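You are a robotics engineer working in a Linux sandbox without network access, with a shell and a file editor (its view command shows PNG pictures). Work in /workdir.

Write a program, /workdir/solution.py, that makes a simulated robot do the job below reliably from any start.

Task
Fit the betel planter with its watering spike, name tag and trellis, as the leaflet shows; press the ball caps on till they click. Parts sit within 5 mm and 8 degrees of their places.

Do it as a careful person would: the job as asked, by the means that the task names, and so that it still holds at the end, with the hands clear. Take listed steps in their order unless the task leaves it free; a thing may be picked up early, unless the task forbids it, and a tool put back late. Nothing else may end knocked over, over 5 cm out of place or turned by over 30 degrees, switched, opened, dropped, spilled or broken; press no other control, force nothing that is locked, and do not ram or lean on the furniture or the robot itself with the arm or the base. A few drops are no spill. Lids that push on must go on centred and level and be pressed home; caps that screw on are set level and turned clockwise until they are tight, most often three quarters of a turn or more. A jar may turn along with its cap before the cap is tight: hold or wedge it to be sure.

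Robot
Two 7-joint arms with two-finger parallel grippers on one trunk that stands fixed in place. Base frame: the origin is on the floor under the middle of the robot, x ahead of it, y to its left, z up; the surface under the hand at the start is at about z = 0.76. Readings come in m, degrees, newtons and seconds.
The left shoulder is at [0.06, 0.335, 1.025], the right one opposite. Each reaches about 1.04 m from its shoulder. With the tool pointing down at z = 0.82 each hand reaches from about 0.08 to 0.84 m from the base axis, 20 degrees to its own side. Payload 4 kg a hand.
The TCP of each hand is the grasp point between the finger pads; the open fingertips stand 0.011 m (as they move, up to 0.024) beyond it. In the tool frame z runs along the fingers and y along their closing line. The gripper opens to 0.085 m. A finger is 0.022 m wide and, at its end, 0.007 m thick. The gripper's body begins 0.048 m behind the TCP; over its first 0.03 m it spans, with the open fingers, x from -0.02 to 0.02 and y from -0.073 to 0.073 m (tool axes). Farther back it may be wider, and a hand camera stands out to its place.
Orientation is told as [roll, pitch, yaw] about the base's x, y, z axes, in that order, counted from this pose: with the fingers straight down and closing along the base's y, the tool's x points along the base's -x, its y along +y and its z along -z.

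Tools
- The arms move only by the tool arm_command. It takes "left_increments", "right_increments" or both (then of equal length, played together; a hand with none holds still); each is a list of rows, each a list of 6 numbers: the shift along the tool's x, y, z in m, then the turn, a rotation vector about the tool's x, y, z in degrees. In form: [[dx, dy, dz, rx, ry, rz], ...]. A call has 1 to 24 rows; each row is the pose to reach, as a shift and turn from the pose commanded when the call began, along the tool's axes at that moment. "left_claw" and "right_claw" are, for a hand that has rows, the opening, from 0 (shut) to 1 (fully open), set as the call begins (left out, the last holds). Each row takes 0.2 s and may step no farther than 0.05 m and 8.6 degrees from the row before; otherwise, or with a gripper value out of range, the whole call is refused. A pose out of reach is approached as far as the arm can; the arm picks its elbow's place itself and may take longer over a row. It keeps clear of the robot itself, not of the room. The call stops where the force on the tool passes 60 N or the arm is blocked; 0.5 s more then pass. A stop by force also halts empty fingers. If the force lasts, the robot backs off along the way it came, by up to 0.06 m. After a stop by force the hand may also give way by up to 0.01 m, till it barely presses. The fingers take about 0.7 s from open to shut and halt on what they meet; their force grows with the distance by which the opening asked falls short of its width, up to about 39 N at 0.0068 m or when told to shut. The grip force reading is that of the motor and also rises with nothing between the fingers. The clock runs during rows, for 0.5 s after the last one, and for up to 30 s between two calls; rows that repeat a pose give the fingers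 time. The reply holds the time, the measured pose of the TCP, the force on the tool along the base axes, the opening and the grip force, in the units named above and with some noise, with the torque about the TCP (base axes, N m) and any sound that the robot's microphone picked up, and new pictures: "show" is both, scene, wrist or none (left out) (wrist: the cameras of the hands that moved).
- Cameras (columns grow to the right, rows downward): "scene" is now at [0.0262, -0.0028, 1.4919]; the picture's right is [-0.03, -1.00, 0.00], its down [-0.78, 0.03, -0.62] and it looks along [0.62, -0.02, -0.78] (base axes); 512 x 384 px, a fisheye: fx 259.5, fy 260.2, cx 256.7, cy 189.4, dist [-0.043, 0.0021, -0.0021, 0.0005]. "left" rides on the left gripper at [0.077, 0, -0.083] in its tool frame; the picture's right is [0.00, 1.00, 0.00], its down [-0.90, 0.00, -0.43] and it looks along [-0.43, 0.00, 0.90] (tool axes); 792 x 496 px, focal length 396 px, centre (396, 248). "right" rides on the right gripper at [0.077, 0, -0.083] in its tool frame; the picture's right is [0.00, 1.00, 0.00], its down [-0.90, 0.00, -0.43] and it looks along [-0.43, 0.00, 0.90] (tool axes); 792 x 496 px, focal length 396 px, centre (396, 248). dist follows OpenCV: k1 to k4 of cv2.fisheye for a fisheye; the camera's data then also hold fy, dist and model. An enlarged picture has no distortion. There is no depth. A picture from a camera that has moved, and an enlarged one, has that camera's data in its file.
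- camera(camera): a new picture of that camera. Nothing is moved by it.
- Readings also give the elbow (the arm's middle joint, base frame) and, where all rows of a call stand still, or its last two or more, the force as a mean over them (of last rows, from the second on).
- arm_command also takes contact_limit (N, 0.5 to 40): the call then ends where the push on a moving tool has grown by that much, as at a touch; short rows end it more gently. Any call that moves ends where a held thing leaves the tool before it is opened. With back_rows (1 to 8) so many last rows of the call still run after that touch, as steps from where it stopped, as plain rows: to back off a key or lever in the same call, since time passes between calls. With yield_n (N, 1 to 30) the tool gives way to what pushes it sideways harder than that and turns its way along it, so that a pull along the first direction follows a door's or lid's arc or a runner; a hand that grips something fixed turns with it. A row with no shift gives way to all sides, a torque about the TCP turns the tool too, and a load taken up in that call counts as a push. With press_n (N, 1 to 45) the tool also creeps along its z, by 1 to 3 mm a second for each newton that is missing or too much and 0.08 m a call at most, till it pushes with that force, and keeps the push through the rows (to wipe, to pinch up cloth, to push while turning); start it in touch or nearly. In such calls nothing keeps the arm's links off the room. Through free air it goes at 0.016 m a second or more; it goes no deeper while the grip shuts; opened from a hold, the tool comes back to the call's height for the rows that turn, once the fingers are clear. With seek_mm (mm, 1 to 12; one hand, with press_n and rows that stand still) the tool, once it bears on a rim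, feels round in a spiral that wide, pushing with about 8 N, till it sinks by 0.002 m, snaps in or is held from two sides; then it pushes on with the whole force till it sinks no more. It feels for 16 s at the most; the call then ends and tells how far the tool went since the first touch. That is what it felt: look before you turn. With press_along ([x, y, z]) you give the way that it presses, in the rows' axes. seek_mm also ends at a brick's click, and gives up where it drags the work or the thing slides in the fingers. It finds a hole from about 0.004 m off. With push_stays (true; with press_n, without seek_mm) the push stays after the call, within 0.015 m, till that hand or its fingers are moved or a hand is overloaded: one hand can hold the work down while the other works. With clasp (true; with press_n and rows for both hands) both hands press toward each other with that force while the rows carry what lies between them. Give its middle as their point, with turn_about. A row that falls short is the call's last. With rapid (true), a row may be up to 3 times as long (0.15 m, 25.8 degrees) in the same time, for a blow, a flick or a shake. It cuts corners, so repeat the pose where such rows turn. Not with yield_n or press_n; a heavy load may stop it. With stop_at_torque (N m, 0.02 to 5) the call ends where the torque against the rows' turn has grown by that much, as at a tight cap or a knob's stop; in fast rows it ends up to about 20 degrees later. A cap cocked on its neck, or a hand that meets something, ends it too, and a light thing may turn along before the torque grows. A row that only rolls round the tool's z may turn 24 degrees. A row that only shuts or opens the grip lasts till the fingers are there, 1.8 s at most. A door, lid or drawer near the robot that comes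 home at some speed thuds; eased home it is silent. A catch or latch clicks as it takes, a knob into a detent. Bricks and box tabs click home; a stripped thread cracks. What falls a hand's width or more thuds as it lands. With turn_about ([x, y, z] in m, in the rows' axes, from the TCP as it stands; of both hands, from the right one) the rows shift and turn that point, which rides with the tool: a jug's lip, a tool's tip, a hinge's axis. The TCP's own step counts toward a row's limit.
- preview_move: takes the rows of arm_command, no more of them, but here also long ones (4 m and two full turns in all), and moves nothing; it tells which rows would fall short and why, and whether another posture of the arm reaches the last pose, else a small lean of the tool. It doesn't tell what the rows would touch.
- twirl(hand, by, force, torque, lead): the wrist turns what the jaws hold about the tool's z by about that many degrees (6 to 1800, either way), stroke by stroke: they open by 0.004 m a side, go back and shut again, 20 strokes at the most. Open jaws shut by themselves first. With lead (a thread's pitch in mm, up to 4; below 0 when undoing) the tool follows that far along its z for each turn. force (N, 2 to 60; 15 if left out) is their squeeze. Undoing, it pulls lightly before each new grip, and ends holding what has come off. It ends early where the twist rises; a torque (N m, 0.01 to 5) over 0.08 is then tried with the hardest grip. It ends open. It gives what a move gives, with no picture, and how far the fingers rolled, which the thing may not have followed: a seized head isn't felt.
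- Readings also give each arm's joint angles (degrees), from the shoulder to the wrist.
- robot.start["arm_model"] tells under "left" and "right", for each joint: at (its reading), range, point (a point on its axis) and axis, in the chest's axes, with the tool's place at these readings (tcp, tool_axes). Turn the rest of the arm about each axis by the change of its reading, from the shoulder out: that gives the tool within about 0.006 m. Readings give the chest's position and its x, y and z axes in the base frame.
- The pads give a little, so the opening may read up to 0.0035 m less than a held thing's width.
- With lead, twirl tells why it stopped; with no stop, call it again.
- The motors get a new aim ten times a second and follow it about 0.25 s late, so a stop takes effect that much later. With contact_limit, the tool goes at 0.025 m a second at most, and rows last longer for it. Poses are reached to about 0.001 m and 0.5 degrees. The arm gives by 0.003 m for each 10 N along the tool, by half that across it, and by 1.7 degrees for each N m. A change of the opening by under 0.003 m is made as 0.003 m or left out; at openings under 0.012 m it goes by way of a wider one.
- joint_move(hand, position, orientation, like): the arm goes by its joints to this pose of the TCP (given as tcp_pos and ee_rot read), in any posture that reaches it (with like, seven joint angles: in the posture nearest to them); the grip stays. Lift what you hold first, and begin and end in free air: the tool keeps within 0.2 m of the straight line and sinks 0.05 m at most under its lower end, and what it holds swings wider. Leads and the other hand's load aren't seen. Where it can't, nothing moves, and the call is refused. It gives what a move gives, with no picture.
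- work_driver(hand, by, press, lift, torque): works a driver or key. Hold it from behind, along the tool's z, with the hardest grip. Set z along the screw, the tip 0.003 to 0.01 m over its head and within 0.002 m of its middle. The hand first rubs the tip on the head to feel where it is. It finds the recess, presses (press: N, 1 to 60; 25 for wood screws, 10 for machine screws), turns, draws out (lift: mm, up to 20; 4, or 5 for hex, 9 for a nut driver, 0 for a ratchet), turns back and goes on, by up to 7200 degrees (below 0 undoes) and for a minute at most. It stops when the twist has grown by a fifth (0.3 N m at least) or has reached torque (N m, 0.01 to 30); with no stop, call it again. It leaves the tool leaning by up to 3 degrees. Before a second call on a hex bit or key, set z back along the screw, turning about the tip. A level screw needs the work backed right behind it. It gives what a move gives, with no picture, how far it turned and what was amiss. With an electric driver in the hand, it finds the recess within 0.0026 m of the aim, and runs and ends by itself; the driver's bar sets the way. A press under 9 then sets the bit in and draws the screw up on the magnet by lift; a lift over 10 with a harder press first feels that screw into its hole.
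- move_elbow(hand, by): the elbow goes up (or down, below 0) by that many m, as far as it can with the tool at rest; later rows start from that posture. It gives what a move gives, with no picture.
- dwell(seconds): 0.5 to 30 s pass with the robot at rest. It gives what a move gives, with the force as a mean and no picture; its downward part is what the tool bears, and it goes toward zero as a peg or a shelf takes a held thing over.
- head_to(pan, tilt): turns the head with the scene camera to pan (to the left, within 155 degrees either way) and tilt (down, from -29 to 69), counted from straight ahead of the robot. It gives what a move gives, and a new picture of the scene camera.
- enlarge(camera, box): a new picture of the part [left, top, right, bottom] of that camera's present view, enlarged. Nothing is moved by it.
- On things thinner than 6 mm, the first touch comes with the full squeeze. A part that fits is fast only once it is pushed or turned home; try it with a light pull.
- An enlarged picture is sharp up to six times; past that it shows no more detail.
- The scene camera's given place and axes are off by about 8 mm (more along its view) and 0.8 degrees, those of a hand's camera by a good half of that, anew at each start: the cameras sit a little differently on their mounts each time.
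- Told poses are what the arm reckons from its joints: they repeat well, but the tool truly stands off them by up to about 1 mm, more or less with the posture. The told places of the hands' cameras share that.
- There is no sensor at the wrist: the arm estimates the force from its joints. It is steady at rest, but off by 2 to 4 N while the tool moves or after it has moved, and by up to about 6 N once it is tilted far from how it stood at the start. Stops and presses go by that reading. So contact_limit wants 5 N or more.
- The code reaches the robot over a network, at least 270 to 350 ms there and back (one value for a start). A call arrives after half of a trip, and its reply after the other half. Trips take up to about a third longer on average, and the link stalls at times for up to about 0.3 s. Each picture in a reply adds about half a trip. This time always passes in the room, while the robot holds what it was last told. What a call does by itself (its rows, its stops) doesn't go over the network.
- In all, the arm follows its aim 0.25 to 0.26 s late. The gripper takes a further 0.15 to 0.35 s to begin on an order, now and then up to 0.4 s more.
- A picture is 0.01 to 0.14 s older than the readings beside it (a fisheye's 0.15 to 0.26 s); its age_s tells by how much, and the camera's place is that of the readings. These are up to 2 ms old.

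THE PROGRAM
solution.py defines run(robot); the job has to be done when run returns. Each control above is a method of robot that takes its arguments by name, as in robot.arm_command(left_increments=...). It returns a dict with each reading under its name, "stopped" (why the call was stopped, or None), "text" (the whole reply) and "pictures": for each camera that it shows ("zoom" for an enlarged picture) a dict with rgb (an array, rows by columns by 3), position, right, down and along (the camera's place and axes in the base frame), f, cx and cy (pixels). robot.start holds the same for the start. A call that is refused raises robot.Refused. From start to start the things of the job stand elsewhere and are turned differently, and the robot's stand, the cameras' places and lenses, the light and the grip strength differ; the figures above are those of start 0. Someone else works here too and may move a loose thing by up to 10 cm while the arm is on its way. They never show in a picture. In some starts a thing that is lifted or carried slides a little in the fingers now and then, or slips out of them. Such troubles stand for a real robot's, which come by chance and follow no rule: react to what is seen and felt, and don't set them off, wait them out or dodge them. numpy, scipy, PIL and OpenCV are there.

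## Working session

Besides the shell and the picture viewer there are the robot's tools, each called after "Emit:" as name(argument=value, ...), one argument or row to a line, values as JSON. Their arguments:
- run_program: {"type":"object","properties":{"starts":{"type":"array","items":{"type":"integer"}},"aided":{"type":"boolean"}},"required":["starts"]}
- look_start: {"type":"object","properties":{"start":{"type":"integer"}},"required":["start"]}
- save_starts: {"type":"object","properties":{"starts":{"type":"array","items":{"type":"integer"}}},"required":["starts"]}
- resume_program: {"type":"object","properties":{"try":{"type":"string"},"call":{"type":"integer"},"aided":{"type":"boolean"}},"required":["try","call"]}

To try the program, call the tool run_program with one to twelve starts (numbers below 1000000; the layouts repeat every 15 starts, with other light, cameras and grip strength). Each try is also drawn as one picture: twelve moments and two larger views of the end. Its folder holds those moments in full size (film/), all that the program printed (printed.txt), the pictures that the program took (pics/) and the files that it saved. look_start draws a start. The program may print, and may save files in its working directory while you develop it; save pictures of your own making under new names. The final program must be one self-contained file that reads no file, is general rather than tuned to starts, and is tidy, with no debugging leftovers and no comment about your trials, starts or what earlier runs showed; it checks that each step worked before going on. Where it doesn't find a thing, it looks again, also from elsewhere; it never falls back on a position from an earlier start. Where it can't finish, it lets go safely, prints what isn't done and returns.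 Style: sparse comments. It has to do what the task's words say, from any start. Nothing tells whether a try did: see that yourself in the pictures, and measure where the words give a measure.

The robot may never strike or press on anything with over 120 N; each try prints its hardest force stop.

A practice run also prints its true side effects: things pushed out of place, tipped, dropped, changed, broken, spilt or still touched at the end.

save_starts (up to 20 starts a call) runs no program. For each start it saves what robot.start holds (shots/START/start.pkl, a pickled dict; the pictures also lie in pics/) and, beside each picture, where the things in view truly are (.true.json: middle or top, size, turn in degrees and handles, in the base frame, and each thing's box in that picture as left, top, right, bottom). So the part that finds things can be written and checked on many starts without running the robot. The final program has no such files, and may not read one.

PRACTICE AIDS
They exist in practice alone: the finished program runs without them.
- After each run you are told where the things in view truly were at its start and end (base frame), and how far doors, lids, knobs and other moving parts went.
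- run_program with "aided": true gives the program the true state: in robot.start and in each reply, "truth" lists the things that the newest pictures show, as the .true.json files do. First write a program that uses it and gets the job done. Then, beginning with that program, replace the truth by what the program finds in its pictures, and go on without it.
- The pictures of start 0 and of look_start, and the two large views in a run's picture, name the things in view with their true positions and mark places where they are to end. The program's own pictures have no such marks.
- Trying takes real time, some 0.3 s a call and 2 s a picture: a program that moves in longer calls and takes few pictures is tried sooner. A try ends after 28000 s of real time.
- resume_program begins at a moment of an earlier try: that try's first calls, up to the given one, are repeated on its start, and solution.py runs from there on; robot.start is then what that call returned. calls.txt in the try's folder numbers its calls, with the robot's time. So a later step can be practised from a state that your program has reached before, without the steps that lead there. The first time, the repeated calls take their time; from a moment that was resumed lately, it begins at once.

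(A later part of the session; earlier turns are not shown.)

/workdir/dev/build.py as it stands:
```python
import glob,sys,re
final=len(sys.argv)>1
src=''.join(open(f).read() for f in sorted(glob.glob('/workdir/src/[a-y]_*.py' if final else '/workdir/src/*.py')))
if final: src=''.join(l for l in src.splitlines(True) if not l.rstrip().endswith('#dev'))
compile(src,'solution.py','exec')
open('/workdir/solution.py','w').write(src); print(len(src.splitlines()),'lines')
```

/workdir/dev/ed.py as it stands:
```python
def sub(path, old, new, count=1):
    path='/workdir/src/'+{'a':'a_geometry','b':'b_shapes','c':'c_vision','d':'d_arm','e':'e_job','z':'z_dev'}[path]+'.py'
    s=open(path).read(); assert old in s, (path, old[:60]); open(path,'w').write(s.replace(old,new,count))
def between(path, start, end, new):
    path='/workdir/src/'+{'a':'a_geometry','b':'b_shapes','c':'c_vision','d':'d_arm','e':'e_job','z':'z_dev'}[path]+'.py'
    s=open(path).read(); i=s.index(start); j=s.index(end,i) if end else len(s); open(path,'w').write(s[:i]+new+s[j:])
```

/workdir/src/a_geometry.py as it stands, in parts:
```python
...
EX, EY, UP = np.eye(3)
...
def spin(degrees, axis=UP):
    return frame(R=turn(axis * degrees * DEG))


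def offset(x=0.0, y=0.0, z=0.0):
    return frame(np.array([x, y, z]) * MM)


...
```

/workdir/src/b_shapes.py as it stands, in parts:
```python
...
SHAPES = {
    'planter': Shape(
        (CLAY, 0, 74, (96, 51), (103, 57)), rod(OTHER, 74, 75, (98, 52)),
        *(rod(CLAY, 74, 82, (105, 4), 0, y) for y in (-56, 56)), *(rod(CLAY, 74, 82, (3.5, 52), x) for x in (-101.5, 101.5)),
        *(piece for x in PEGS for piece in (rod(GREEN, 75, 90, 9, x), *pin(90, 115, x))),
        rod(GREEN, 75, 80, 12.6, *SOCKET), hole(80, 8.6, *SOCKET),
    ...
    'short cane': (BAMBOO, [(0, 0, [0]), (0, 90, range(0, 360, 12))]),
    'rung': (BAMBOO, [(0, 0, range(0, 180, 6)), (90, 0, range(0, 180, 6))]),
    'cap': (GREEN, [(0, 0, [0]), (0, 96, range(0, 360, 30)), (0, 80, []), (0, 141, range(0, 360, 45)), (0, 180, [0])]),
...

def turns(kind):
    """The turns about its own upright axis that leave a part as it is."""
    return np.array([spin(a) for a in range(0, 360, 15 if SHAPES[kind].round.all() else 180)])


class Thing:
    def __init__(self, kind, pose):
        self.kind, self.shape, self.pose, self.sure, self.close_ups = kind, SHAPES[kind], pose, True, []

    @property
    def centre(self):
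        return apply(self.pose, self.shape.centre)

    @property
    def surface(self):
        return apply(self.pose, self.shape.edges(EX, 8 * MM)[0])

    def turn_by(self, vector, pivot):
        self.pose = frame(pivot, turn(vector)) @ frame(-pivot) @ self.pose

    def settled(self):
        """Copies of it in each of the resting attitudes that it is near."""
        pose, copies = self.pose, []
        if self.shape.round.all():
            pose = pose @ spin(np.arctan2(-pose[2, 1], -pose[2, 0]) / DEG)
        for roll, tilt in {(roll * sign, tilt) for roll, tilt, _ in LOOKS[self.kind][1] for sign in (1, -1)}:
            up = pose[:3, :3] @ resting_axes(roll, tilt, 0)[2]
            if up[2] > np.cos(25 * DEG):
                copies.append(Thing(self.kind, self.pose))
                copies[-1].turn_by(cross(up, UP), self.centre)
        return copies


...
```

```bash
cd /workdir && cat dev/ed.py && cat dev/offline.py && cat dev/dropplan.py && cat dev/z_drop.py && cat dev/sum.sh
```

```text
def sub(path, old, new, count=1):
    path='/workdir/src/'+{'a':'a_geometry','b':'b_shapes','c':'c_vision','d':'d_arm','e':'e_job','z':'z_dev'}[path]+'.py'
    s=open(path).read(); assert old in s, (path, old[:60]); open(path,'w').write(s.replace(old,new,count))
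def between(path, start, end, new):
    path='/workdir/src/'+{'a':'a_geometry','b':'b_shapes','c':'c_vision','d':'d_arm','e':'e_job','z':'z_dev'}[path]+'.py'
    s=open(path).read(); i=s.index(start); j=s.index(end,i) if end else len(s); open(path,'w').write(s[:i]+new+s[j:])
import os,json,warnings; warnings.simplefilter('ignore')
exec(open('/workdir/dev/load.py').read())
class Mock:
    class Refused(Exception): pass
    def __init__(s,n): s.start=pickle.load(open(f'/workdir/shots/{n}/start.pkl','rb'))
def setq(arm,q):
    T=arm.chain.forward(q[None])[0][0]; arm.reply=dict(arm.reply); arm.reply[arm.name+'_joint angles']=list(q/DEG); arm.reply[arm.name+'_tcp_pos']=T[:3,3]
    arm.reply[arm.name+'_ee_rot']=Rotation.from_matrix(T[:3,:3]@FINGERS_DOWN).as_euler('xyz',degrees=True); arm.aim=T
Arm.hop=lambda s,goal,q:setq(s,q)
def _line(s,*goals,**k):
    for g in goals: setq(s,s.posture(g,s.q))
Arm.line=_line
def _jaws(s,g): s.reply=dict(s.reply); s.reply[s.name+'_finger_gap']=g
Arm.jaws=_jaws
def build(n):
    truth={}
    for f in glob.glob(f'/workdir/shots/{n}/pics/*.true.json'):
        for t in json.load(open(f))['things']: truth[(t['name'],tuple(t['centre']))]=t
    if os.path.exists(f'/workdir/runs/014_start{n}/log.pkl'):
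        for r in pickle.load(open(f'/workdir/runs/014_start{n}/log.pkl','rb')):
            for t in r['truth']:
                if not any(k[0]==t['name'] and norm(np.array(k[1])-t['centre'])<.02 for k in truth): truth[(t['name'],tuple(t['centre']))]=t
    truth=list(truth.values()); job=Job(Mock(n)); w=job.world
    for t in true_things(truth):
        if t.kind in PARTS: w.loose.append(t)
        else: w.fixed[t.kind]=t
    w.gone=lambda *a:False; w.find=lambda *a:[]; w.take_stock([])
    p=w.fixed['planter'].pose[:3,3]
    w.keep_out={'leaflet':Thing('leaflet',frame(p+0.18*EX)@spin(30,EY)),'clutter':Thing('clutter',frame((max(p[0]+.3,.95),0,.76)))}
    for a in job.arms: setq(a,np.radians([-58,1,-13,95,1,78,-10]))
    planter=w.fixed['planter']
    far_first = sorted(PEGS, key=lambda x: -x * planter.pose[0, 0])
    lower = [Seat('long cane', 25, (planter, (x, 0, 115))) for x in far_first]
    joints = [(seat.part, (0, 0, 143)) for seat in lower]
    upper = [Seat('short cane', 25, joint) for joint in joints]
    tips = [(seat.part, (0, 0, 89)) for seat in upper]
    job.seats = [Seat('spike', 35, (planter, (*SOCKET, 80))), Seat('tag', 40.5, (planter, (*SLOT, 80.5))),*lower, Seat('rung', 33, *joints), *upper, Seat('rung', 19, *tips),*(Seat('cap', 11, tip) for tip in tips)]
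    return job
def sim(job,seat):
    w=job.world; t0=time.time(); msg=''
    for attempt in range(4):
        parts=sorted([p for p in w.loose if p.kind==seat.kind],key=lambda p:norm(p.centre-seat.pose[:3,3])); target=seat
        if seat.kind=='tag' and parts[0].pose[2,2]<.7: target=Seat('tag',30,(w.fixed['rack'],(60,65,38)))
        plan=next(filter(None,(job.plan(p,target) for p in parts)),None)
        if not plan:
            plan,target=next(filter(None,(job.detour(p,[target]) for p in parts)),(None,None))
            if not plan: return msg+'NO PLAN'
        _,arm,part,part.pose,hand,width,q,_=plan
        msg+=f"{arm.name[0]}{'W' if width>.04 else ''} c{plan.cost:.1f} t{np.arctan2(hand[0,2]+hand[1,2],-hand[2,2])/DEG:.0f}"
        job.use(arm); arm.jaws(width+OPEN_TO_TAKE); above=part.pose@hand@offset(z=-100)
        S=job.sights([(part,(part.pose@hand@offset(z=12))[:3,3])],above,arm.posture(above,q)); arm.travel(*S[0]); msg+=f' s{len(S)}'
        w.loose.remove(part); arm.jaws(width); arm.line(above,part.pose@hand); arm.hold=Hold(part.kind,inv(hand),width); arm.line(shifted(arm.aim,UP*LIFT))
        pl=job.easiest_placing(target)
        if not pl: return msg+' NO PLACING'
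        hover=shifted(target.poses[pl[0]]@hand,UP*(target.depth+.018))
        if isinstance(target,Seat):
            S=job.sights([(t,e) for (t,_),e in zip(target.mouths,target.entries)],hover,arm.posture(hover,pl.q)); arm.travel(*S[0]); msg+=f'{len(S)}'
        else: arm.travel(hover,arm.posture(hover,pl.q))
        msg+=f' h{pl.shy/MM:.0f}' if pl.shy>2*MM else ''; arm.line(hover,shifted(target.poses[pl[0]]@hand,UP*pl.shy)); arm.hold=None; arm.jaws(width+OPEN_TO_LEAVE); arm.line(arm.aim@offset(z=-50))
        if target is seat: break
        part.pose=target.poses[pl[0]]; part=min(part.settled() or [Thing('rung',part.pose@spin(-np.sign(part.pose[2,1])*55,EX))],key=lambda c:norm(c.pose[2,:3]-part.pose[2,:3])); w.loose.append(part); msg+=f' LAID t{np.arccos(part.pose[2,2])/DEG:.0f} '
    seat.part.pose=seat.pose; w.mounted.append(seat.part)
    if seat.kind=='cap':
        global log
        out=[]; log=lambda *a: out.append(a) if a[0]=='PRESS' else None
        a,touch,q=job.pressing(seat); job.use(a); a.jaws(0); hover=shifted(touch,.04*UP); S=job.sights([(seat.part,seat.part.centre)],hover,a.posture(hover,q)); a.travel(*S[0]); a.line(hover)
        msg+=f' P{out[0][1][0]}{len(S)}'; log=lambda *a:None
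    return msg+f' {time.time()-t0:.0f}s'
if __name__=='__main__':
  for n in map(int,sys.argv[1:]):
    job=build(n); pl=job.world.fixed['planter'].pose; out=[]
    for seat in job.seats:
        try: out.append(seat.kind[:5]+':'+sim(job,seat))
        except Failed as f: out.append(seat.kind[:5]+':FAILED '+str(f)); job.arm.hold=None; job.world.mounted.append(seat.part)
    print(n,pl[:2,3],round(np.arctan2(pl[1,0],pl[0,0])/DEG),' | '.join(out),flush=True)
exec(open('/workdir/dev/offline.py').read().split("\nif __name__")[0])
_s=open('/workdir/dev/dropset.py').read().split("\nif __name__")[0].split('\n',1)[1]
exec(open('/workdir/dev/shots.py').read().split("if __name__")[0].split("load.py').read())")[1]); exec(_s)
def scene(d,first):
    m=Mock(0); m.start=pickle.load(open(d['run']+'/start.pkl','rb')); job=Job(m); w=job.world; w.table=d['table']; w.keep_out={}
    for k,p in d['before']:
        t=Thing(k,p)
        if k in PARTS:
            if any(k==k2 and np.allclose(p,p2) for k2,p2 in first): w.loose.append(t)
        elif k in('leaflet','clutter'): w.keep_out[k]=t
        else: w.fixed[k]=t
    for a in job.arms: setq(a,np.radians([-58,1,-13,95,1,78,-10]))
    planter=w.fixed['planter']
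    far_first = sorted(PEGS, key=lambda x: -x * planter.pose[0, 0])
    lower = [Seat('long cane', 25, (planter, (x, 0, 115))) for x in far_first]
    joints = [(seat.part, (0, 0, 143)) for seat in lower]
    upper = [Seat('short cane', 25, joint) for joint in joints]
    tips = [(seat.part, (0, 0, 89)) for seat in upper]
    job.seats = [Seat('spike', 35, (planter, (*SOCKET, 80))), Seat('tag', 40.5, (planter, (*SLOT, 80.5))),*lower, Seat('rung', 33, *joints), *upper, Seat('rung', 19, *tips),*(Seat('cap', 11, tip) for tip in tips)]
    mine=[s for s in job.seats if s.kind==d['kind']]; left=sum(p.kind==d['kind'] for p in w.loose)
    seat=mine[0] if left else mine[-1]
    for s in job.seats[:job.seats.index(seat)]: s.part.pose=s.pose; w.mounted.append(s.part)
    if d['kind']=='short cane' or d['kind']=='cap': pass
    return job,seat
def refind(d,job):
    views=[view_of(d['run'],s)[0] for s in d['shots']]
    w=World(); w.table=d['table']; w.fixed=job.world.fixed; w.loose=[Thing(k,p) for k,p in d['before'] if k in PARTS]
    return w.find(d['kind'],views,1)
def cases():
    first={}
    for d in samples():
        first.setdefault(d['run'],d['before'])
        if d['true'] and d['true']['centre'][2]>.7: yield d,first[d['run']]
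_r=Arm.route
def route(s,goal,margin):
    r=_r(s,goal,margin)
    if r is None and margin<.01:
        T=s.chain.forward(np.array([s.q,goal]))[0]; B=s.balls
        per=[{t.kind:round(float(clearance(apply(h,B[:,:3]),B[:,3],[t],0).min()/MM),1) for t in s.world.things if clearance(apply(h,B[:,:3]),B[:,3],[t],0).min()<.02} for h in T]
        print('   noroute',bool(s.hold),(s.q/DEG).round(),(goal/DEG).round(),T[:,:3,3].round(2).tolist(),per)
    return r
Arm.route=route
if __name__=='__main__':
    a=sys.argv[1:]
    for i,(d,first) in enumerate(cases()):
        if (a[0] in '01' and i%2!=int(a[0])) or (a[0] not in '01' and d['name'] not in a): continue
        job,seat=scene(d,first); w=job.world; t0=time.time()
        f=refind(d,job)
        if not f or norm(f[0].centre-d['true']['centre'])>.012: print(d['name'],d['kind'],'NOT FOUND',flush=True); continue
        others=[p for p in w.loose if p.kind==seat.kind]
        for p in others: p.kind='other'
        w.loose.append(f[0])
        try: msg=sim(job,seat)
        except Failed as e: msg='FAILED '+str(e)
        print(d['name'],d['kind'],d['true']['tilt'],msg,f'T{time.time()-t0:.0f}',flush=True)


# practice only: let go of parts on the way, to exercise the recovery
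_take, _dropped = Job.take, collections.Counter()
_DROP = {'spike': 1, 'tag': 1, 'long cane': 2, 'rung': 1, 'short cane': 1, 'cap': 2}


def _take_and_drop(self, plan):
    _take(self, plan)
    kind, arm = plan.part.kind, self.arm
    seats = [s for s in self.seats if s.kind == kind]
    if not self.seats or _dropped[kind] or sum(s.part in self.world.mounted for s in seats) + 1 != _DROP[kind]:
        return
    _dropped[kind] += 1
    rng = np.random.default_rng(int(abs(arm.q[0]) * 1e6))
    way = (self.world.fixed['planter'].centre - arm.pose[:3, 3]) * (1, 1, 0)
    share = rng.uniform(0.2, 0.6)
    goals = [shifted(arm.pose, way * s + UP * u) for s in (share, share * 0.7, share * 0.4) for u in (0.03, 0.07)]
    arm.visit(goals, np.arange(6) * 2.0)
    log('PRACTICE DROP', kind, arm.pose[:3, 3])
    arm.jaws(arm.hold.width + 0.025)
    arm.jaws(0)
    raise Failed('practice drop')


Job.take = _take_and_drop
#!/bin/bash
# compact log: sum.sh RUN [regex]
grep -E "${2:-PLAN|INSERT|SEATED|FAILED|SLID|DROPPED|REFUSED|POSTURE|heard|PRESS|press|LAY|gone}" $1/log.txt | sed -E 's/ +/ /g; s/\[ /[/g; s/np.float64//g' | cut -c1-${3:-130}
```

```bash
cd /workdir && python - <<'E'
exec(open('dev/ed.py').read())
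between('b','def turns(kind):','class Thing:','''def turns(kind):
    """The turns that leave a part as it is."""
    poses = np.array([spin(a) for a in range(0, 360, 15 if SHAPES[kind].round.all() else 180)])
    return np.vstack([poses, poses @ offset(z=8) @ spin(180, EX)]) if kind == 'rung' else poses


''')
sub('b',"(90, 0, range(0, 180, 6))]),","(90, 0, range(0, 180, 6)), (180, 0, [])]),")
E
(timeout 550 python dev/dropplan.py 62.4 62.6 68.1 68.5 70.1 > /tmp/dp.txt 2>&1 &) ; timeout 550 python dev/offline.py 0 1 3 4 5 6 7 8 9 10 11 12 13 2>&1 | cut -c1-330; cat /tmp/dp.txt
```

```text
0 [ 0.61 -0.05] -61 spike:r c0.9 t10 s22 3s | tag:r c1.8 t10 s22 5s | long :l c1.2 t20 s22 1s | long :l c0.6 t0 s22 1s | rung:r c1.8 t10 s22 2s | short:l c2.0 t-30 s22 3s | short:l c0.8 t10 s22 1s | rung:r c4.6 t50 s22 5s | cap:l c4.9 t-70 s22 Pr2 12s | cap:l c4.5 t70 s22 Pl2 8s
1 [0.65 0.05] 134 spike:r c3.0 t10 s22 h14 13s | tag:l c5.6 t50 s22 8s | long :l c1.0 t20 s22 1s | long :l c0.6 t0 s22 2s | rung:l c4.3 t20 s24 3s | short:l c1.8 t-30 s22 2s | short:l c0.8 t10 s22 1s | rung:l c3.8 t20 s24 3s | cap:l c4.4 t60 s22 Pl2 10s | cap:l c6.2 t140 s2 LAID t96 l c4.3 t90 s22 Pl2 19s
3 [0.76 0.03] -17 spike:r c1.4 t30 s22 3s | tag:rW c7.2 t40 s22 5s | long :l c2.2 t-40 s22 2s | long :l c1.2 t10 s22 1s | rung:r c4.1 t40 s24 3s | short:l c2.5 t-50 s22 2s | short:l c1.2 t20 s22 1s | rung:r c3.9 t50 s24 5s | cap:l c4.4 t60 s22 Pl2 6s | cap:l c4.7 t90 s22 Pl2 7s
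4 [0.63 0.06] -150 spike:r c2.1 t40 s22 6s | tag:r c1.9 t20 s22 5s | long :l c0.7 t10 s22 2s | long :l c0.6 t10 s22 2s | rung:r c2.5 t20 s24 3s | short:l c1.0 t20 s22 1s | short:l c0.6 t10 s22 1s | rung:r c2.6 t20 s24 3s | cap:l c4.2 t-50 s22 Pl2 5s | cap:l c4.8 t-70 s22 Pl2 9s
5 [0.71 0.11] 34 spike:r c1.7 t30 s22 4s | tag:r c6.3 t30 s22 h26 16s | long :l c1.0 t20 s22 1s | long :l c0.6 t10 s22 4s | rung:r c2.8 t30 s24 2s | short:l c1.9 t-30 s22 1s | short:l c1.1 t10 s22 1s | rung:r c3.0 t40 s24 2s | cap:l c4.6 t70 s22 Pl2 4s | cap:l c4.9 t90 s22 Pl2 4s
6 [0.66 0.16] -16 spike:l c0.8 t10 s22 2s | tag:rW c6.4 t30 s22 10s | long :l c1.2 t10 s22 1s | long :l c0.6 t10 s22 1s | rung:l c3.0 t20 s24 2s | short:l c1.1 t20 s22 1s | short:l c0.8 t0 s22 0s | rung:l c2.8 t10 s24 1s | cap:l c4.4 t-50 s22 Pl2 3s | cap:l c4.6 t60 s22 Pl2 3s
7 [0.6  0.06] -139 spike:r c1.4 t20 s22 2s | tag:r c2.0 t40 s22 3s | long :l c0.6 t10 s22 1s | long :l c0.6 t0 s22 2s | rung:r c2.0 t10 s24 1s | short:l c0.8 t10 s22 0s | short:l c0.7 t10 s22 1s | rung:r c2.3 t20 s24 2s | cap:l c4.9 t80 s22 Pl2 5s | cap:l c3.2 t40 s22 Pl2 2s
8 [0.59 0.  ] -35 spike:r c0.6 t10 s22 2s | tag:r c1.9 t10 s22 2s | long :l c1.0 t20 s22 1s | long :l c0.6 t0 s22 1s | rung:r c1.8 t10 s24 1s | short:l c1.3 t20 s22 1s | short:l c0.9 t0 s22 1s | rung:r c2.4 t30 s24 2s | cap:l c4.2 t-50 s22 Pl2 3s | cap:l c4.5 t70 s22 Pl2 4s
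9 [0.71 0.05] 0 spike:r c1.2 t20 s22 2s | tag:r c5.5 t-20 s22 h26 10s | long :l c1.8 t-30 s22 1s | long :l c0.6 t10 s22 1s | rung:r c2.7 t30 s24 2s | short:l c2.2 t-40 s22 1s | short:l c0.9 t10 s22 0s | rung:r c2.9 t40 s24 2s | cap:l c4.8 t100 s22 Pl2 3s | cap:l c4.3 t-40 s22 Pl2 2s
10 [0.65 0.  ] 39 spike:r c1.6 t0 s21 2s | tag:r c4.7 t20 s22 h26 9s | long :l c1.0 t20 s22 1s | long :l c0.7 t10 s22 4s | rung:r c2.5 t20 s24 2s | short:l c1.4 t20 s22 0s | short:l c1.2 t20 s22 1s | rung:r c2.4 t20 s24 1s | cap:l c4.1 t-50 s22 Pl2 2s | cap:l c3.9 t-40 s22 Pr2 3s
11 [0.67 0.14] 127 spike:l c2.2 t10 s22 h14 3s | tag:l c3.6 t40 s22 2s | long :l c0.9 t20 s22 1s | long :l c0.5 t0 s22 1s | rung:l c2.5 t10 s24 1s | short:l c1.3 t20 s22 1s | short:l c0.7 t10 s22 1s | rung:l c2.9 t20 s24 1s | cap:l c4.9 t80 s22 Pl2 5s | cap:l c5.0 t-100 s22 Pl2 5s
12 [0.66 0.08] 18 spike:r c3.3 t70 s22 4s | tag:r c5.0 t20 s22 h26 10s | long :l c1.0 t20 s22 1s | long :l c0.6 t0 s22 1s | rung:r c2.7 t20 s24 2s | short:l c1.4 t20 s22 0s | short:l c0.7 t10 s22 1s | rung:r c2.6 t30 s24 2s | cap:l c4.7 t90 s22 Pl2 3s | cap:l c4.7 t90 s22 Pl2 4s
13 [0.65 0.16] -20 spike:r c1.0 t20 s22 1s | tag:rW c6.6 t30 s22 14s | long :l c1.0 t10 s22 0s | long :NO PLAN | rung:l c3.3 t20 s24 1s | short:l c1.0 t20 s22 0s | short:l c0.8 t0 s22 0s | rung:l c2.9 t10 s24 1s | cap:l c2.8 t-40 s22 Pl2 1s | cap:l c8.7 t-110 s22 Pl2 4s
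62.4 rung 30 l c2.7 t30 s24 3s T5
62.6 short cane 90 NO PLAN T175
68.1 long cane 90 l c13.0 t-110 s2 LAID t90 l c5.2 t-90 s21 50s T52
   noroute True [  13.   43.  -15.   85.   13.   54. -122.] [-24.  77. -74.  73. -27.  51. -75.] [[0.56, 0.14, 0.84], [0.62, -0.02, 1.07]] [{'planter': 2.2, 'long cane': 18.8, 'rung': 15.7}, {}]
68.5 short cane 90 FAILED the left arm has no free way T6
70.1 tag 88 NO PLAN T45
```

```bash
cd /workdir && grep -n "def turns" -A5 src/b_shapes.py && grep -n "'rung': (BAMBOO" src/b_shapes.py && ls src && cat /tmp/dp.txt && pgrep -af python | head
```

```text
152:def turns(kind):
153-    """The turns that leave a part as it is."""
154-    poses = np.array([spin(a) for a in range(0, 360, 15 if SHAPES[kind].round.all() else 180)])
155-    return np.vstack([poses, poses @ offset(z=8) @ spin(180, EX)]) if kind == 'rung' else poses
156-
157-
142:    'rung': (BAMBOO, [(0, 0, range(0, 180, 6)), (90, 0, range(0, 180, 6)), (180, 0, [])]),
a_geometry.py
b_shapes.py
c_vision.py
d_arm.py
e_job.py
z_dev.py
62.4 rung 30 l c2.7 t30 s24 3s T5
62.6 short cane 90 NO PLAN T175
68.1 long cane 90 l c13.0 t-110 s2 LAID t90 l c5.2 t-90 s21 50s T52
   noroute True [  13.   43.  -15.   85.   13.   54. -122.] [-24.  77. -74.  73. -27.  51. -75.] [[0.56, 0.14, 0.84], [0.62, -0.02, 1.07]] [{'planter': 2.2, 'long cane': 18.8, 'rung': 15.7}, {}]
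68.5 short cane 90 FAILED the left arm has no free way T6
70.1 tag 88 NO PLAN T45
```

```bash
cd /workdir && cp dev/z_drop.py src/zz_drop.py && python dev/build.py && rm src/zz_drop.py && ls src
```

```text
1695 lines
a_geometry.py
b_shapes.py
c_vision.py
d_arm.py
e_job.py
z_dev.py
```

Emit:
run_program(
  starts=[75,76,78,79,80,83],
  aided=true,
)

```text
start 75: the program ran to its end; ended at 1811 s after 859 calls; force stops 0; side effects: none; picture: runs/027_start75/film.png
truly, at the start (base frame, m): betel planter middle [0.612, -0.053, 0.854], turned -61.0 degrees; long cane middle [0.615, 0.346, 0.839], turned -91.0 degrees; rung middle [0.525, -0.373, 0.782], turned -86.0 degrees; short cane middle [0.525, 0.348, 0.812], turned -91.0 degrees; long cane middle [0.613, 0.261, 0.839], turned -91.0 degrees; rung middle [0.585, -0.369, 0.782], turned -86.0 degrees; short cane middle [0.523, 0.263, 0.812], turned -91.0 degrees; watering spike middle [0.45, -0.431, 0.794], turned 64.0 degrees; name tag middle [0.664, -0.423, 0.807], turned -86.0 degrees; ball cap middle [0.567, 0.162, 0.78], turned 145.0 degrees; ball cap middle [0.479, 0.41, 0.78], turned -30.0 degrees; cane board middle [0.553, 0.263, 0.775], turned -91.0 degrees; rung board middle [0.595, -0.368, 0.782], turned -86.0 degrees
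truly, at the end (base frame, m): betel planter middle [0.614, -0.052, 0.854], turned -62.0 degrees; long cane middle [0.579, 0.014, 0.921], turned -102.0 degrees; rung middle [0.615, -0.052, 1.042], turned -62.0 degrees; short cane middle [0.651, -0.118, 1.013], turned -77.0 degrees; long cane middle [0.65, -0.118, 0.922], turned -162.0 degrees; rung middle [0.614, -0.052, 0.964], turned -62.0 degrees; short cane middle [0.579, 0.014, 1.012], turned 28.0 degrees; watering spike middle [0.571, -0.035, 0.839], turned 78.0 degrees; name tag middle [0.601, -0.098, 0.839], turned -62.0 degrees; ball cap middle [0.651, -0.118, 1.062], turned -107.0 degrees; ball cap middle [0.579, 0.014, 1.062], turned 170.0 degrees
DONE 1801.1

start 76: the program ran to its end; ended at 1423 s after 688 calls; force stops 0; side effects: none; picture: runs/027_start76/film.png
truly, at the start (base frame, m): betel planter middle [0.651, 0.049, 0.854], turned 134.0 degrees; long cane middle [0.63, 0.435, 0.839], turned -90.0 degrees; rung middle [0.487, -0.271, 0.782], turned -88.0 degrees; short cane middle [0.54, 0.435, 0.812], turned -90.0 degrees; long cane middle [0.63, 0.35, 0.839], turned -90.0 degrees; rung middle [0.547, -0.268, 0.782], turned -88.0 degrees; short cane middle [0.54, 0.35, 0.812], turned -90.0 degrees; watering spike middle [0.685, -0.31, 0.794], turned 21.0 degrees; name tag middle [0.625, -0.325, 0.807], turned -88.0 degrees; ball cap middle [0.703, 0.298, 0.775], turned -10.0 degrees; ball cap middle [0.633, 0.498, 0.78], turned -157.0 degrees; cane board middle [0.57, 0.35, 0.775], turned -90.0 degrees; rung board middle [0.557, -0.268, 0.782], turned -88.0 degrees; fresh betel leaf middle [0.821, 0.454, 0.765], its own corners [[0.797, 0.398, 0.764],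 [0.855, 0.404, 0.765], [0.825, 0.52, 0.764], [0.821, 0.519, 0.764]], 100% lying open
truly, at the end (base frame, m): betel planter middle [0.651, 0.049, 0.854], turned 134.0 degrees; long cane middle [0.598, 0.103, 0.922], turned -136.0 degrees; rung middle [0.65, 0.05, 1.042], turned -46.0 degrees; short cane middle [0.598, 0.103, 1.013], turned -151.0 degrees; long cane middle [0.703, -0.005, 0.921], turned -121.0 degrees; rung middle [0.651, 0.049, 0.964], turned -46.0 degrees; short cane middle [0.703, -0.005, 1.013], turned -90.0 degrees; watering spike middle [0.697, 0.045, 0.839], turned -86.0 degrees; name tag middle [0.652, 0.097, 0.839], turned -46.0 degrees; ball cap middle [0.703, 0.298, 0.775], turned -10.0 degrees
Not finished: the cap was not caught. Not fitted: cap, cap.

start 78: the program ran to its end; ended at 347 s after 134 calls; force stops 0; side effects: none; picture: runs/027_start78/film.png
truly, at the start (base frame, m): betel planter middle [0.764, 0.032, 0.854], turned -17.0 degrees; long cane middle [0.721, 0.428, 0.839], turned -82.0 degrees; rung middle [0.62, -0.247, 0.782], turned -90.0 degrees; short cane middle [0.632, 0.416, 0.812], turned -82.0 degrees; long cane middle [0.733, 0.344, 0.839], turned -82.0 degrees; rung middle [0.68, -0.247, 0.782], turned -90.0 degrees; short cane middle [0.644, 0.332, 0.812], turned -82.0 degrees; watering spike middle [0.551, -0.198, 0.794], turned -85.0 degrees; name tag middle [0.755, -0.307, 0.807], turned -90.0 degrees; ball cap middle [0.713, 0.241, 0.78], turned -160.0 degrees; ball cap middle [0.609, 0.251, 0.78], turned -48.0 degrees; cane board middle [0.673, 0.336, 0.775], turned -82.0 degrees; rung board middle [0.69, -0.247, 0.782], turned -90.0 degrees
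truly, at the end (base frame, m): betel planter middle [0.764, 0.032, 0.854], turned -17.0 degrees; long cane middle [0.721, 0.428, 0.839], turned -82.0 degrees; rung middle [0.619, -0.247, 0.782], turned -90.0 degrees; short cane middle [0.632, 0.416, 0.812], turned -82.0 degrees; long cane middle [0.733, 0.344, 0.839], turned -82.0 degrees; rung middle [0.679, -0.247, 0.782], turned -90.0 degrees; short cane middle [0.644, 0.332, 0.812], turned -82.0 degrees; watering spike middle [0.722, 0.014, 0.839], turned -100.0 degrees; ball cap middle [0.713, 0.241, 0.78], turned -160.0 degrees; ball cap middle [0.609, 0.251, 0.78], turned -48.0 degrees
Not finished: the tag cannot be reached. Not fitted: tag, long cane, long cane, rung, short cane, short cane, rung, cap, cap.

start 79: the program ran to its end; ended at 1277 s after 625 calls; force stops 0; side effects: none; picture: runs/027_start79/film.png
truly, at the start (base frame, m): betel planter middle [0.634, 0.058, 0.854], turned -150.0 degrees; long cane middle [0.716, 0.415, 0.839], turned -93.0 degrees; rung middle [0.552, -0.238, 0.782], turned -86.0 degrees; short cane middle [0.626, 0.419, 0.812], turned -93.0 degrees; long cane middle [0.712, 0.33, 0.839], turned -93.0 degrees; rung middle [0.612, -0.234, 0.782], turned -86.0 degrees; short cane middle [0.622, 0.334, 0.812], turned -93.0 degrees; watering spike middle [0.701, -0.358, 0.802], turned 140.0 degrees; name tag middle [0.69, -0.289, 0.807], turned -86.0 degrees; ball cap middle [0.574, 0.387, 0.78], turned 154.0 degrees; ball cap middle [0.579, 0.242, 0.78], turned 86.0 degrees; rung board middle [0.622, -0.233, 0.782], turned -86.0 degrees; cane board middle [0.652, 0.333, 0.775], turned -93.0 degrees
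truly, at the end (base frame, m): betel planter middle [0.635, 0.057, 0.854], turned -151.0 degrees; long cane middle [0.57, 0.02, 0.921], turned -120.0 degrees; rung middle [0.635, 0.057, 1.042], turned -151.0 degrees; short cane middle [0.57, 0.021, 1.012], turned -153.0 degrees; long cane middle [0.7, 0.094, 0.921], turned -123.0 degrees; rung middle [0.636, 0.058, 0.964], turned -150.0 degrees; short cane middle [0.7, 0.094, 1.012], turned -105.0 degrees; watering spike middle [0.652, 0.1, 0.839], turned 173.0 degrees; name tag middle [0.589, 0.07, 0.839], turned -150.0 degrees; ball cap middle [0.57, 0.021, 1.062], turned -130.0 degrees; ball cap middle [0.7, 0.094, 1.062], turned 172.0 degrees
DONE 1266.3

start 80: the program ran to its end; ended at 1276 s after 606 calls; force stops 0; side effects: none; picture: runs/027_start80/film.png
truly, at the start (base frame, m): betel planter middle [0.707, 0.107, 0.854], turned 34.0 degrees; long cane middle [0.662, 0.518, 0.839], turned -89.0 degrees; rung middle [0.548, -0.192, 0.782], turned -87.0 degrees; short cane middle [0.572, 0.515, 0.812], turned -89.0 degrees; long cane middle [0.664, 0.433, 0.839], turned -89.0 degrees; rung middle [0.608, -0.189, 0.782], turned -87.0 degrees; short cane middle [0.574, 0.43, 0.812], turned -89.0 degrees; watering spike middle [0.687, -0.092, 0.802], turned -156.0 degrees; name tag middle [0.686, -0.245, 0.807], turned -87.0 degrees; ball cap middle [0.609, 0.341, 0.78], turned -161.0 degrees; ball cap middle [0.62, 0.291, 0.78], turned -103.0 degrees; cane board middle [0.604, 0.431, 0.775], turned -89.0 degrees; rung board middle [0.618, -0.189, 0.782], turned -87.0 degrees
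truly, at the end (base frame, m): betel planter middle [0.707, 0.107, 0.854], turned 34.0 degrees; long cane middle [0.645, 0.065, 0.922], turned -107.0 degrees; rung middle [0.707, 0.107, 1.042], turned -146.0 degrees; short cane middle [0.645, 0.065, 1.013], turned -158.0 degrees; long cane middle [0.769, 0.149, 0.921], turned -101.0 degrees; rung middle [0.708, 0.108, 0.964], turned 34.0 degrees; short cane middle [0.769, 0.149, 1.013], turned -5.0 degrees; watering spike middle [0.694, 0.062, 0.839], turned -110.0 degrees; ball cap middle [0.645, 0.065, 1.062], turned -153.0 degrees; ball cap middle [0.769, 0.149, 1.062], turned 129.0 degrees
DONE 1265.6

start 83: the program ran to its end; ended at 1179 s after 572 calls; force stops 0; side effects: trellis ball1 on the floor; picture: runs/027_start83/film.png
truly, at the start (base frame, m): betel planter middle [0.594, 0.001, 0.854], turned -35.0 degrees; long cane middle [0.628, 0.426, 0.839], turned -94.0 degrees; rung middle [0.488, -0.349, 0.782], turned -89.0 degrees; short cane middle [0.538, 0.432, 0.812], turned -94.0 degrees; long cane middle [0.623, 0.341, 0.839], turned -94.0 degrees; rung middle [0.548, -0.348, 0.782], turned -89.0 degrees; short cane middle [0.533, 0.347, 0.812], turned -94.0 degrees; watering spike middle [0.639, -0.236, 0.802], turned -152.0 degrees; name tag middle [0.624, -0.407, 0.807], turned -89.0 degrees; ball cap middle [0.637, 0.23, 0.78], turned 106.0 degrees; ball cap middle [0.494, 0.406, 0.78], turned -34.0 degrees; rung board middle [0.558, -0.348, 0.782], turned -89.0 degrees; cane board middle [0.563, 0.345, 0.775], turned -94.0 degrees
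truly, at the end (base frame, m): betel planter middle [0.595, 0.001, 0.854], turned -35.0 degrees; long cane middle [0.533, 0.044, 0.922], turned -104.0 degrees; rung middle [0.595, 0.001, 1.042], turned -35.0 degrees; short cane middle [0.534, 0.043, 1.013], turned -156.0 degrees; long cane middle [0.656, -0.042, 0.922], turned -144.0 degrees; rung middle [0.594, 0.0, 0.964], turned -35.0 degrees; short cane middle [0.656, -0.042, 1.013], turned 39.0 degrees; watering spike middle [0.548, -0.003, 0.839], turned -130.0 degrees; name tag middle [0.604, -0.047, 0.839], turned 145.0 degrees; ball cap middle [0.656, -0.042, 1.062], turned 164.0 degrees; ball cap middle [0.455, 0.169, 0.011], turned 68.0 degrees
truly, parts that move: kitchen scale tare button slides from 0 (shut) to 2 (open) mm: -0 at the start, -0 to -0 on the way, -0 at the end
Not finished: no loose cap is to be seen. Not fitted: cap.
```

```bash
cd /workdir; dev/sum.sh runs/027_start76 "PRACTICE|PLAN cap|FAILED|SECURE|LAY|gap|stopped|before taking|find cap" 150 | tail -75
```

```text
[400 853s] gap 16.8 17.0
[420 886s] before taking 0.84 [-0.29 0.99 -0.58] 0.0
[422 888s] before taking 0.91 [-0.2 0.92 -0.63] 0.0
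[424 894s] gap 22.0 22.0
[442 920s] PLAN cap 17.59 left tilt 100.0 at [-17. 0. 12.] tool [-0. -0.7 -0.71]
[449 933s] before taking 0.78 [-0.11 -0.76 0.48] 141.0
[451 936s] before taking 0.81 [-0.18 -0.77 0.46] 141.0
[452 940s] gap 36.7 22.6
[454 942s] FAILED the cap was not caught
[464 963s] find cap 0.86 [702.3 297.9 774.6] t141
[464 963s] PLAN cap 17.89 left tilt 100.0 at [-17. 0. 12.] tool [-0.01 -0.7 -0.71]
[470 976s] before taking 0.77 [-0.38 0.19 1.29] 141.0
[472 978s] before taking 0.8 [-0.24 -0.13 1.18] 141.0
[473 982s] gap 37.2 22.6
[475 985s] FAILED the cap was not caught
[485 1006s] find cap 0.85 [702.4 298. 774.3] t141
[485 1006s] PLAN cap 17.97 left tilt 100.0 at [-17. 0. 12.] tool [-0.01 -0.7 -0.71]
[491 1019s] before taking 0.78 [-0.41 -0.47 1.4 ] 141.0
[493 1022s] before taking 0.81 [-0.41 -0.54 1.36] 141.0
[494 1025s] gap 36.7 22.6
[496 1028s] FAILED the cap was not caught
[506 1049s] find cap 0.85 [702.3 298.1 774.8] t141
[506 1049s] PLAN cap 17.81 left tilt 100.0 at [-17. 0. 12.] tool [-0.01 -0.7 -0.71]
[512 1062s] before taking 0.77 [-0.15 -0.74 0.72] 141.0
[514 1065s] before taking 0.82 [-0.23 -0.86 0.54] 141.0
[515 1069s] gap 36.7 22.6
[517 1071s] FAILED the cap was not caught
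[527 1092s] find cap 0.86 [702.3 298. 774.7] t141
[527 1092s] PLAN cap 17.85 left tilt 100.0 at [-17. 0. 12.] tool [-0.01 -0.71 -0.71]
[533 1105s] before taking 0.78 [-0.06 -0.41 0.76] 141.0
[535 1108s] before taking 0.81 [-0.03 -0.58 0.64] 141.0
[536 1112s] gap 37.2 22.6
[538 1114s] FAILED the cap was not caught
[548 1135s] find cap 0.85 [702.4 298.1 774.7] t141
[548 1135s] PLAN cap 17.79 left tilt 100.0 at [-17. 0. 12.] tool [-0.01 -0.7 -0.71]
[554 1148s] before taking 0.77 [-0.29 -0.59 1.02] 141.0
[556 1151s] before taking 0.83 [-0.37 -0.91 0.74] 141.0
[557 1155s] gap 37.2 22.6
[559 1157s] FAILED the cap was not caught
[569 1178s] find cap 0.85 [702.2 298. 775. ] t141 0.83 [635.3 487.8 778.5] t80
[569 1178s] PLAN cap 17.73 left tilt 100.0 at [-17. 0. 12.] tool [-0.01 -0.7 -0.71]
[575 1191s] before taking 0.77 [-0.1 -0.24 0.5 ] 141.0
[577 1194s] before taking 0.8 [-0.1 -0.44 0.4 ] 141.0
[578 1198s] gap 36.7 22.6
[580 1200s] FAILED the cap was not caught
[590 1222s] find cap 0.85 [702.5 298. 774.7] t141
[590 1222s] PLAN cap 17.79 left tilt 100.0 at [-17. 0. 12.] tool [-0.01 -0.7 -0.71]
[596 1235s] before taking 0.78 [-0.28 -0.61 0.75] 141.0
[598 1237s] before taking 0.82 [-0.35 -0.79 0.61] 141.0
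[599 1241s] gap 36.7 22.6
[601 1244s] FAILED the cap was not caught
[611 1265s] find cap 0.86 [702.4 298.2 775. ] t141
[611 1265s] PLAN cap 17.75 left tilt 100.0 at [-17. 0. 12.] tool [-0.01 -0.7 -0.71]
[617 1278s] before taking 0.78 [-0.21 -0.68 0.67] 141.0
[619 1280s] before taking 0.82 [-0.21 -0.86 0.47] 141.0
[620 1284s] gap 37.2 22.6
[622 1287s] FAILED the cap was not caught
[632 1308s] find cap 0.85 [702.5 297.9 775. ] t141
[632 1308s] PLAN cap 17.62 left tilt 100.0 at [-17. 0. 12.] tool [-0.01 -0.7 -0.71]
[638 1321s] before taking 0.79 [-0.39 0.32 0.78] 141.0
[640 1324s] before taking 0.79 [-0.36 0.01 0.59] 141.0
[641 1328s] gap 36.7 22.6
[643 1330s] FAILED the cap was not caught
[653 1351s] find cap 0.86 [702.4 298.1 774.5] t141
[653 1351s] PLAN cap 17.92 left tilt 100.0 at [-17. 0. 12.] tool [-0.01 -0.7 -0.71]
[659 1365s] before taking 0.78 [-0.18 -0.21 1.24] 141.0
[661 1367s] before taking 0.8 [-0.3 -0.4 1.05] 141.0
[662 1371s] gap 36.7 22.6
[664 1374s] FAILED the cap was not caught
[674 1394s] find cap 0.85 [702.4 298.1 774.6] t141
[674 1394s] PLAN cap 17.82 left tilt 100.0 at [-17. 0. 12.] tool [-0.01 -0.7 -0.71]
[680 1408s] before taking 0.8 [-0.42 -0.45 0.82] 141.0
[682 1410s] before taking 0.79 [-0.48 -0.36 0.9 ] 141.0
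[683 1414s] gap 36.7 22.6
[685 1416s] FAILED the cap was not caught
```

```bash
cd /workdir && dev/sum.sh runs/027_start78 "PRACTICE|PLAN|FAILED|LAY|find tag|SEATED" 150 | tail -20; for s in 75 79 80 83; do echo == $s; dev/sum.sh runs/027_start$s "PRACTICE|FAILED|LAY|DROPPED|REFUSED|SECURE" 90 | grep -v "practice drop"; done
```

```text
[37 87s] find tag 0.87 [754.8 -306.7 807. ] t0
[37 87s] PLAN spike 1.3 right tilt 30.0 at [-6. 0. 66.] tool [-0.13 0.48 -0.87]
[49 129s] PRACTICE DROP spike [0.61 -0.13 0.91]
[51 132s] FAILED practice drop
[62 158s] PLAN spike 1.23 right tilt 30.0 at [-6. 0. 66.] tool [0.13 0.48 -0.87]
[84 192s] SEATED spike 0.91 1.42 0.34
[84 192s] PLAN tag 7.19 right tilt 40.0 at [-0. -6. 76.] tool [0.64 -0. -0.77]
[96 215s] PRACTICE DROP tag [0.76 -0.14 0.93]
[98 219s] FAILED practice drop
[112 243s] SEATED tag 0.07 19.34 1.19
[122 263s] find tag 0.82 [803.1 -169.7 770.5] t90
[122 263s] FAILED the tag cannot be reached
[131 310s] FAILED the tag cannot be reached
== 75
[49 136s] PRACTICE DROP spike [0.53 -0.24 0.91]
[51 140s] DROPPED 0.0
[97 228s] PRACTICE DROP tag [0.64 -0.28 0.94]
[99 231s] DROPPED 0.0
[120 306s] LAY DOWN [0.53 -0.19 0.79] [0.87 0.5 0. ]
[226 520s] FAILED the tag does not go in
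[226 520s] LAY DOWN [0.52 -0.13 0.78] [-0.87 0.5 0. ]
[264 619s] REFUSED [79. 46. 41. 105. 4. 54. -73.] [107. 72. 64. 111. 2. 28. -99.]
[266 621s] REFUSED [93. 59. 53. 108. 2. 41. -84.] [107. 73. 65. 111. -2. 28. -96.]
[321 721s] SECURE [0.48 0.41 0.78]
[335 759s] LAY DOWN [0.56 0.29 0.8 ] [0.86 0.5 -0.1 ]
[388 861s] PRACTICE DROP long cane [0.61 0.18 0.96]
[390 864s] DROPPED 0.0
[437 952s] PRACTICE DROP rung [0.59 -0.27 0.88]
[439 956s] DROPPED 0.0
[472 1018s] FAILED the rung does not sit in its place
[537 1149s] PRACTICE DROP short cane [0.55 0.17 0.92]
[539 1153s] DROPPED 0.0
[585 1257s] LAY DOWN [0.51 0.18 0.8 ] [1. 0. 0.]
[611 1310s] FAILED the left arm was stopped: stopped (left hand): the held thing left the 
[611 1310s] DROPPED 0.0
[633 1373s] LAY DOWN [0.51 0.18 0.8 ] [1. -0. 0.]
[687 1480s] FAILED the rung cannot be brought to its place
[687 1480s] LAY DOWN [0.52 -0.36 0.8 ] [-0. 0. 1.]
[739 1583s] FAILED the cap lies otherwise than was thought
[795 1689s] PRACTICE DROP cap [0.59 0.21 0.88]
[797 1693s] DROPPED 0.0
== 79
[49 138s] PRACTICE DROP spike [0.67 -0.19 0.92]
[51 142s] DROPPED 0.0
[101 240s] PRACTICE DROP tag [0.66 -0.09 0.93]
[103 243s] DROPPED 0.0
[120 301s] FAILED the tag lies otherwise than was thought
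[131 332s] FAILED the tag lies otherwise than was thought
[147 387s] LAY DOWN [0.69 0.25 0.79] [0.87 0.5 0. ]
[283 638s] PRACTICE DROP long cane [0.68 0.28 0.96]
[285 642s] DROPPED 0.0
[336 738s] PRACTICE DROP rung [0.62 -0.11 0.88]
[338 741s] DROPPED 0.0
[394 850s] PRACTICE DROP short cane [0.62 0.21 0.92]
[396 853s] DROPPED 0.0
[550 1133s] PRACTICE DROP cap [0.6 0.21 0.88]
[552 1137s] DROPPED 0.0
[568 1170s] FAILED the cap lies otherwise than was thought
== 80
[50 140s] PRACTICE DROP spike [0.7 0.01 0.96]
[52 144s] DROPPED 0.0
[58 156s] REFUSED [84. 57. 47. 94. 9. 29. -53.] [107. 69. 76. 110. 10. 3. -86.]
[60 159s] REFUSED [96. 63. 62. 102. 7. 16. -67.] [107. 69. 76. 110. 10. 3. -86.]
[117 290s] PRACTICE DROP tag [0.69 -0.17 0.94]
[119 293s] DROPPED 0.0
[242 548s] PRACTICE DROP long cane [0.69 0.29 0.97]
[244 551s] DROPPED 0.0
[291 642s] PRACTICE DROP rung [0.61 -0.12 0.89]
[293 646s] DROPPED 0.0
[351 764s] PRACTICE DROP short cane [0.6 0.34 0.92]
[353 767s] DROPPED 0.0
[492 1028s] FAILED the cap is not where it was
[508 1063s] FAILED the cap lies otherwise than was thought
[519 1084s] PRACTICE DROP cap [0.66 0.21 0.88]
[521 1087s] DROPPED 0.0
[549 1161s] FAILED the cap lies otherwise than was thought
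== 83
[49 135s] PRACTICE DROP spike [0.62 -0.14 0.92]
[51 139s] DROPPED 0.0
[95 221s] PRACTICE DROP tag [0.62 -0.32 0.94]
[97 224s] DROPPED 0.0
[204 436s] PRACTICE DROP long cane [0.62 0.27 0.97]
[206 440s] DROPPED 0.0
[253 527s] PRACTICE DROP rung [0.56 -0.25 0.89]
[255 530s] DROPPED 0.0
[307 629s] PRACTICE DROP short cane [0.55 0.22 0.93]
[309 632s] DROPPED 0.0
[446 881s] FAILED the cap is not where it was
[470 935s] PRACTICE DROP cap [0.57 0.15 0.88]
[472 938s] DROPPED 0.0
[482 957s] REFUSED [-21. -34. -44. 104. -15. 42. -12.] [-42. -60. -60. 116. -28. 33. -23.]
[484 959s] REFUSED [-31. -47. -52. 110. -21. 37. -18.] [-42. -60. -60. 116. -28. 33. -23.]
[528 1055s] FAILED the cap cannot be reached
[569 1171s] FAILED no loose cap is to be seen
```

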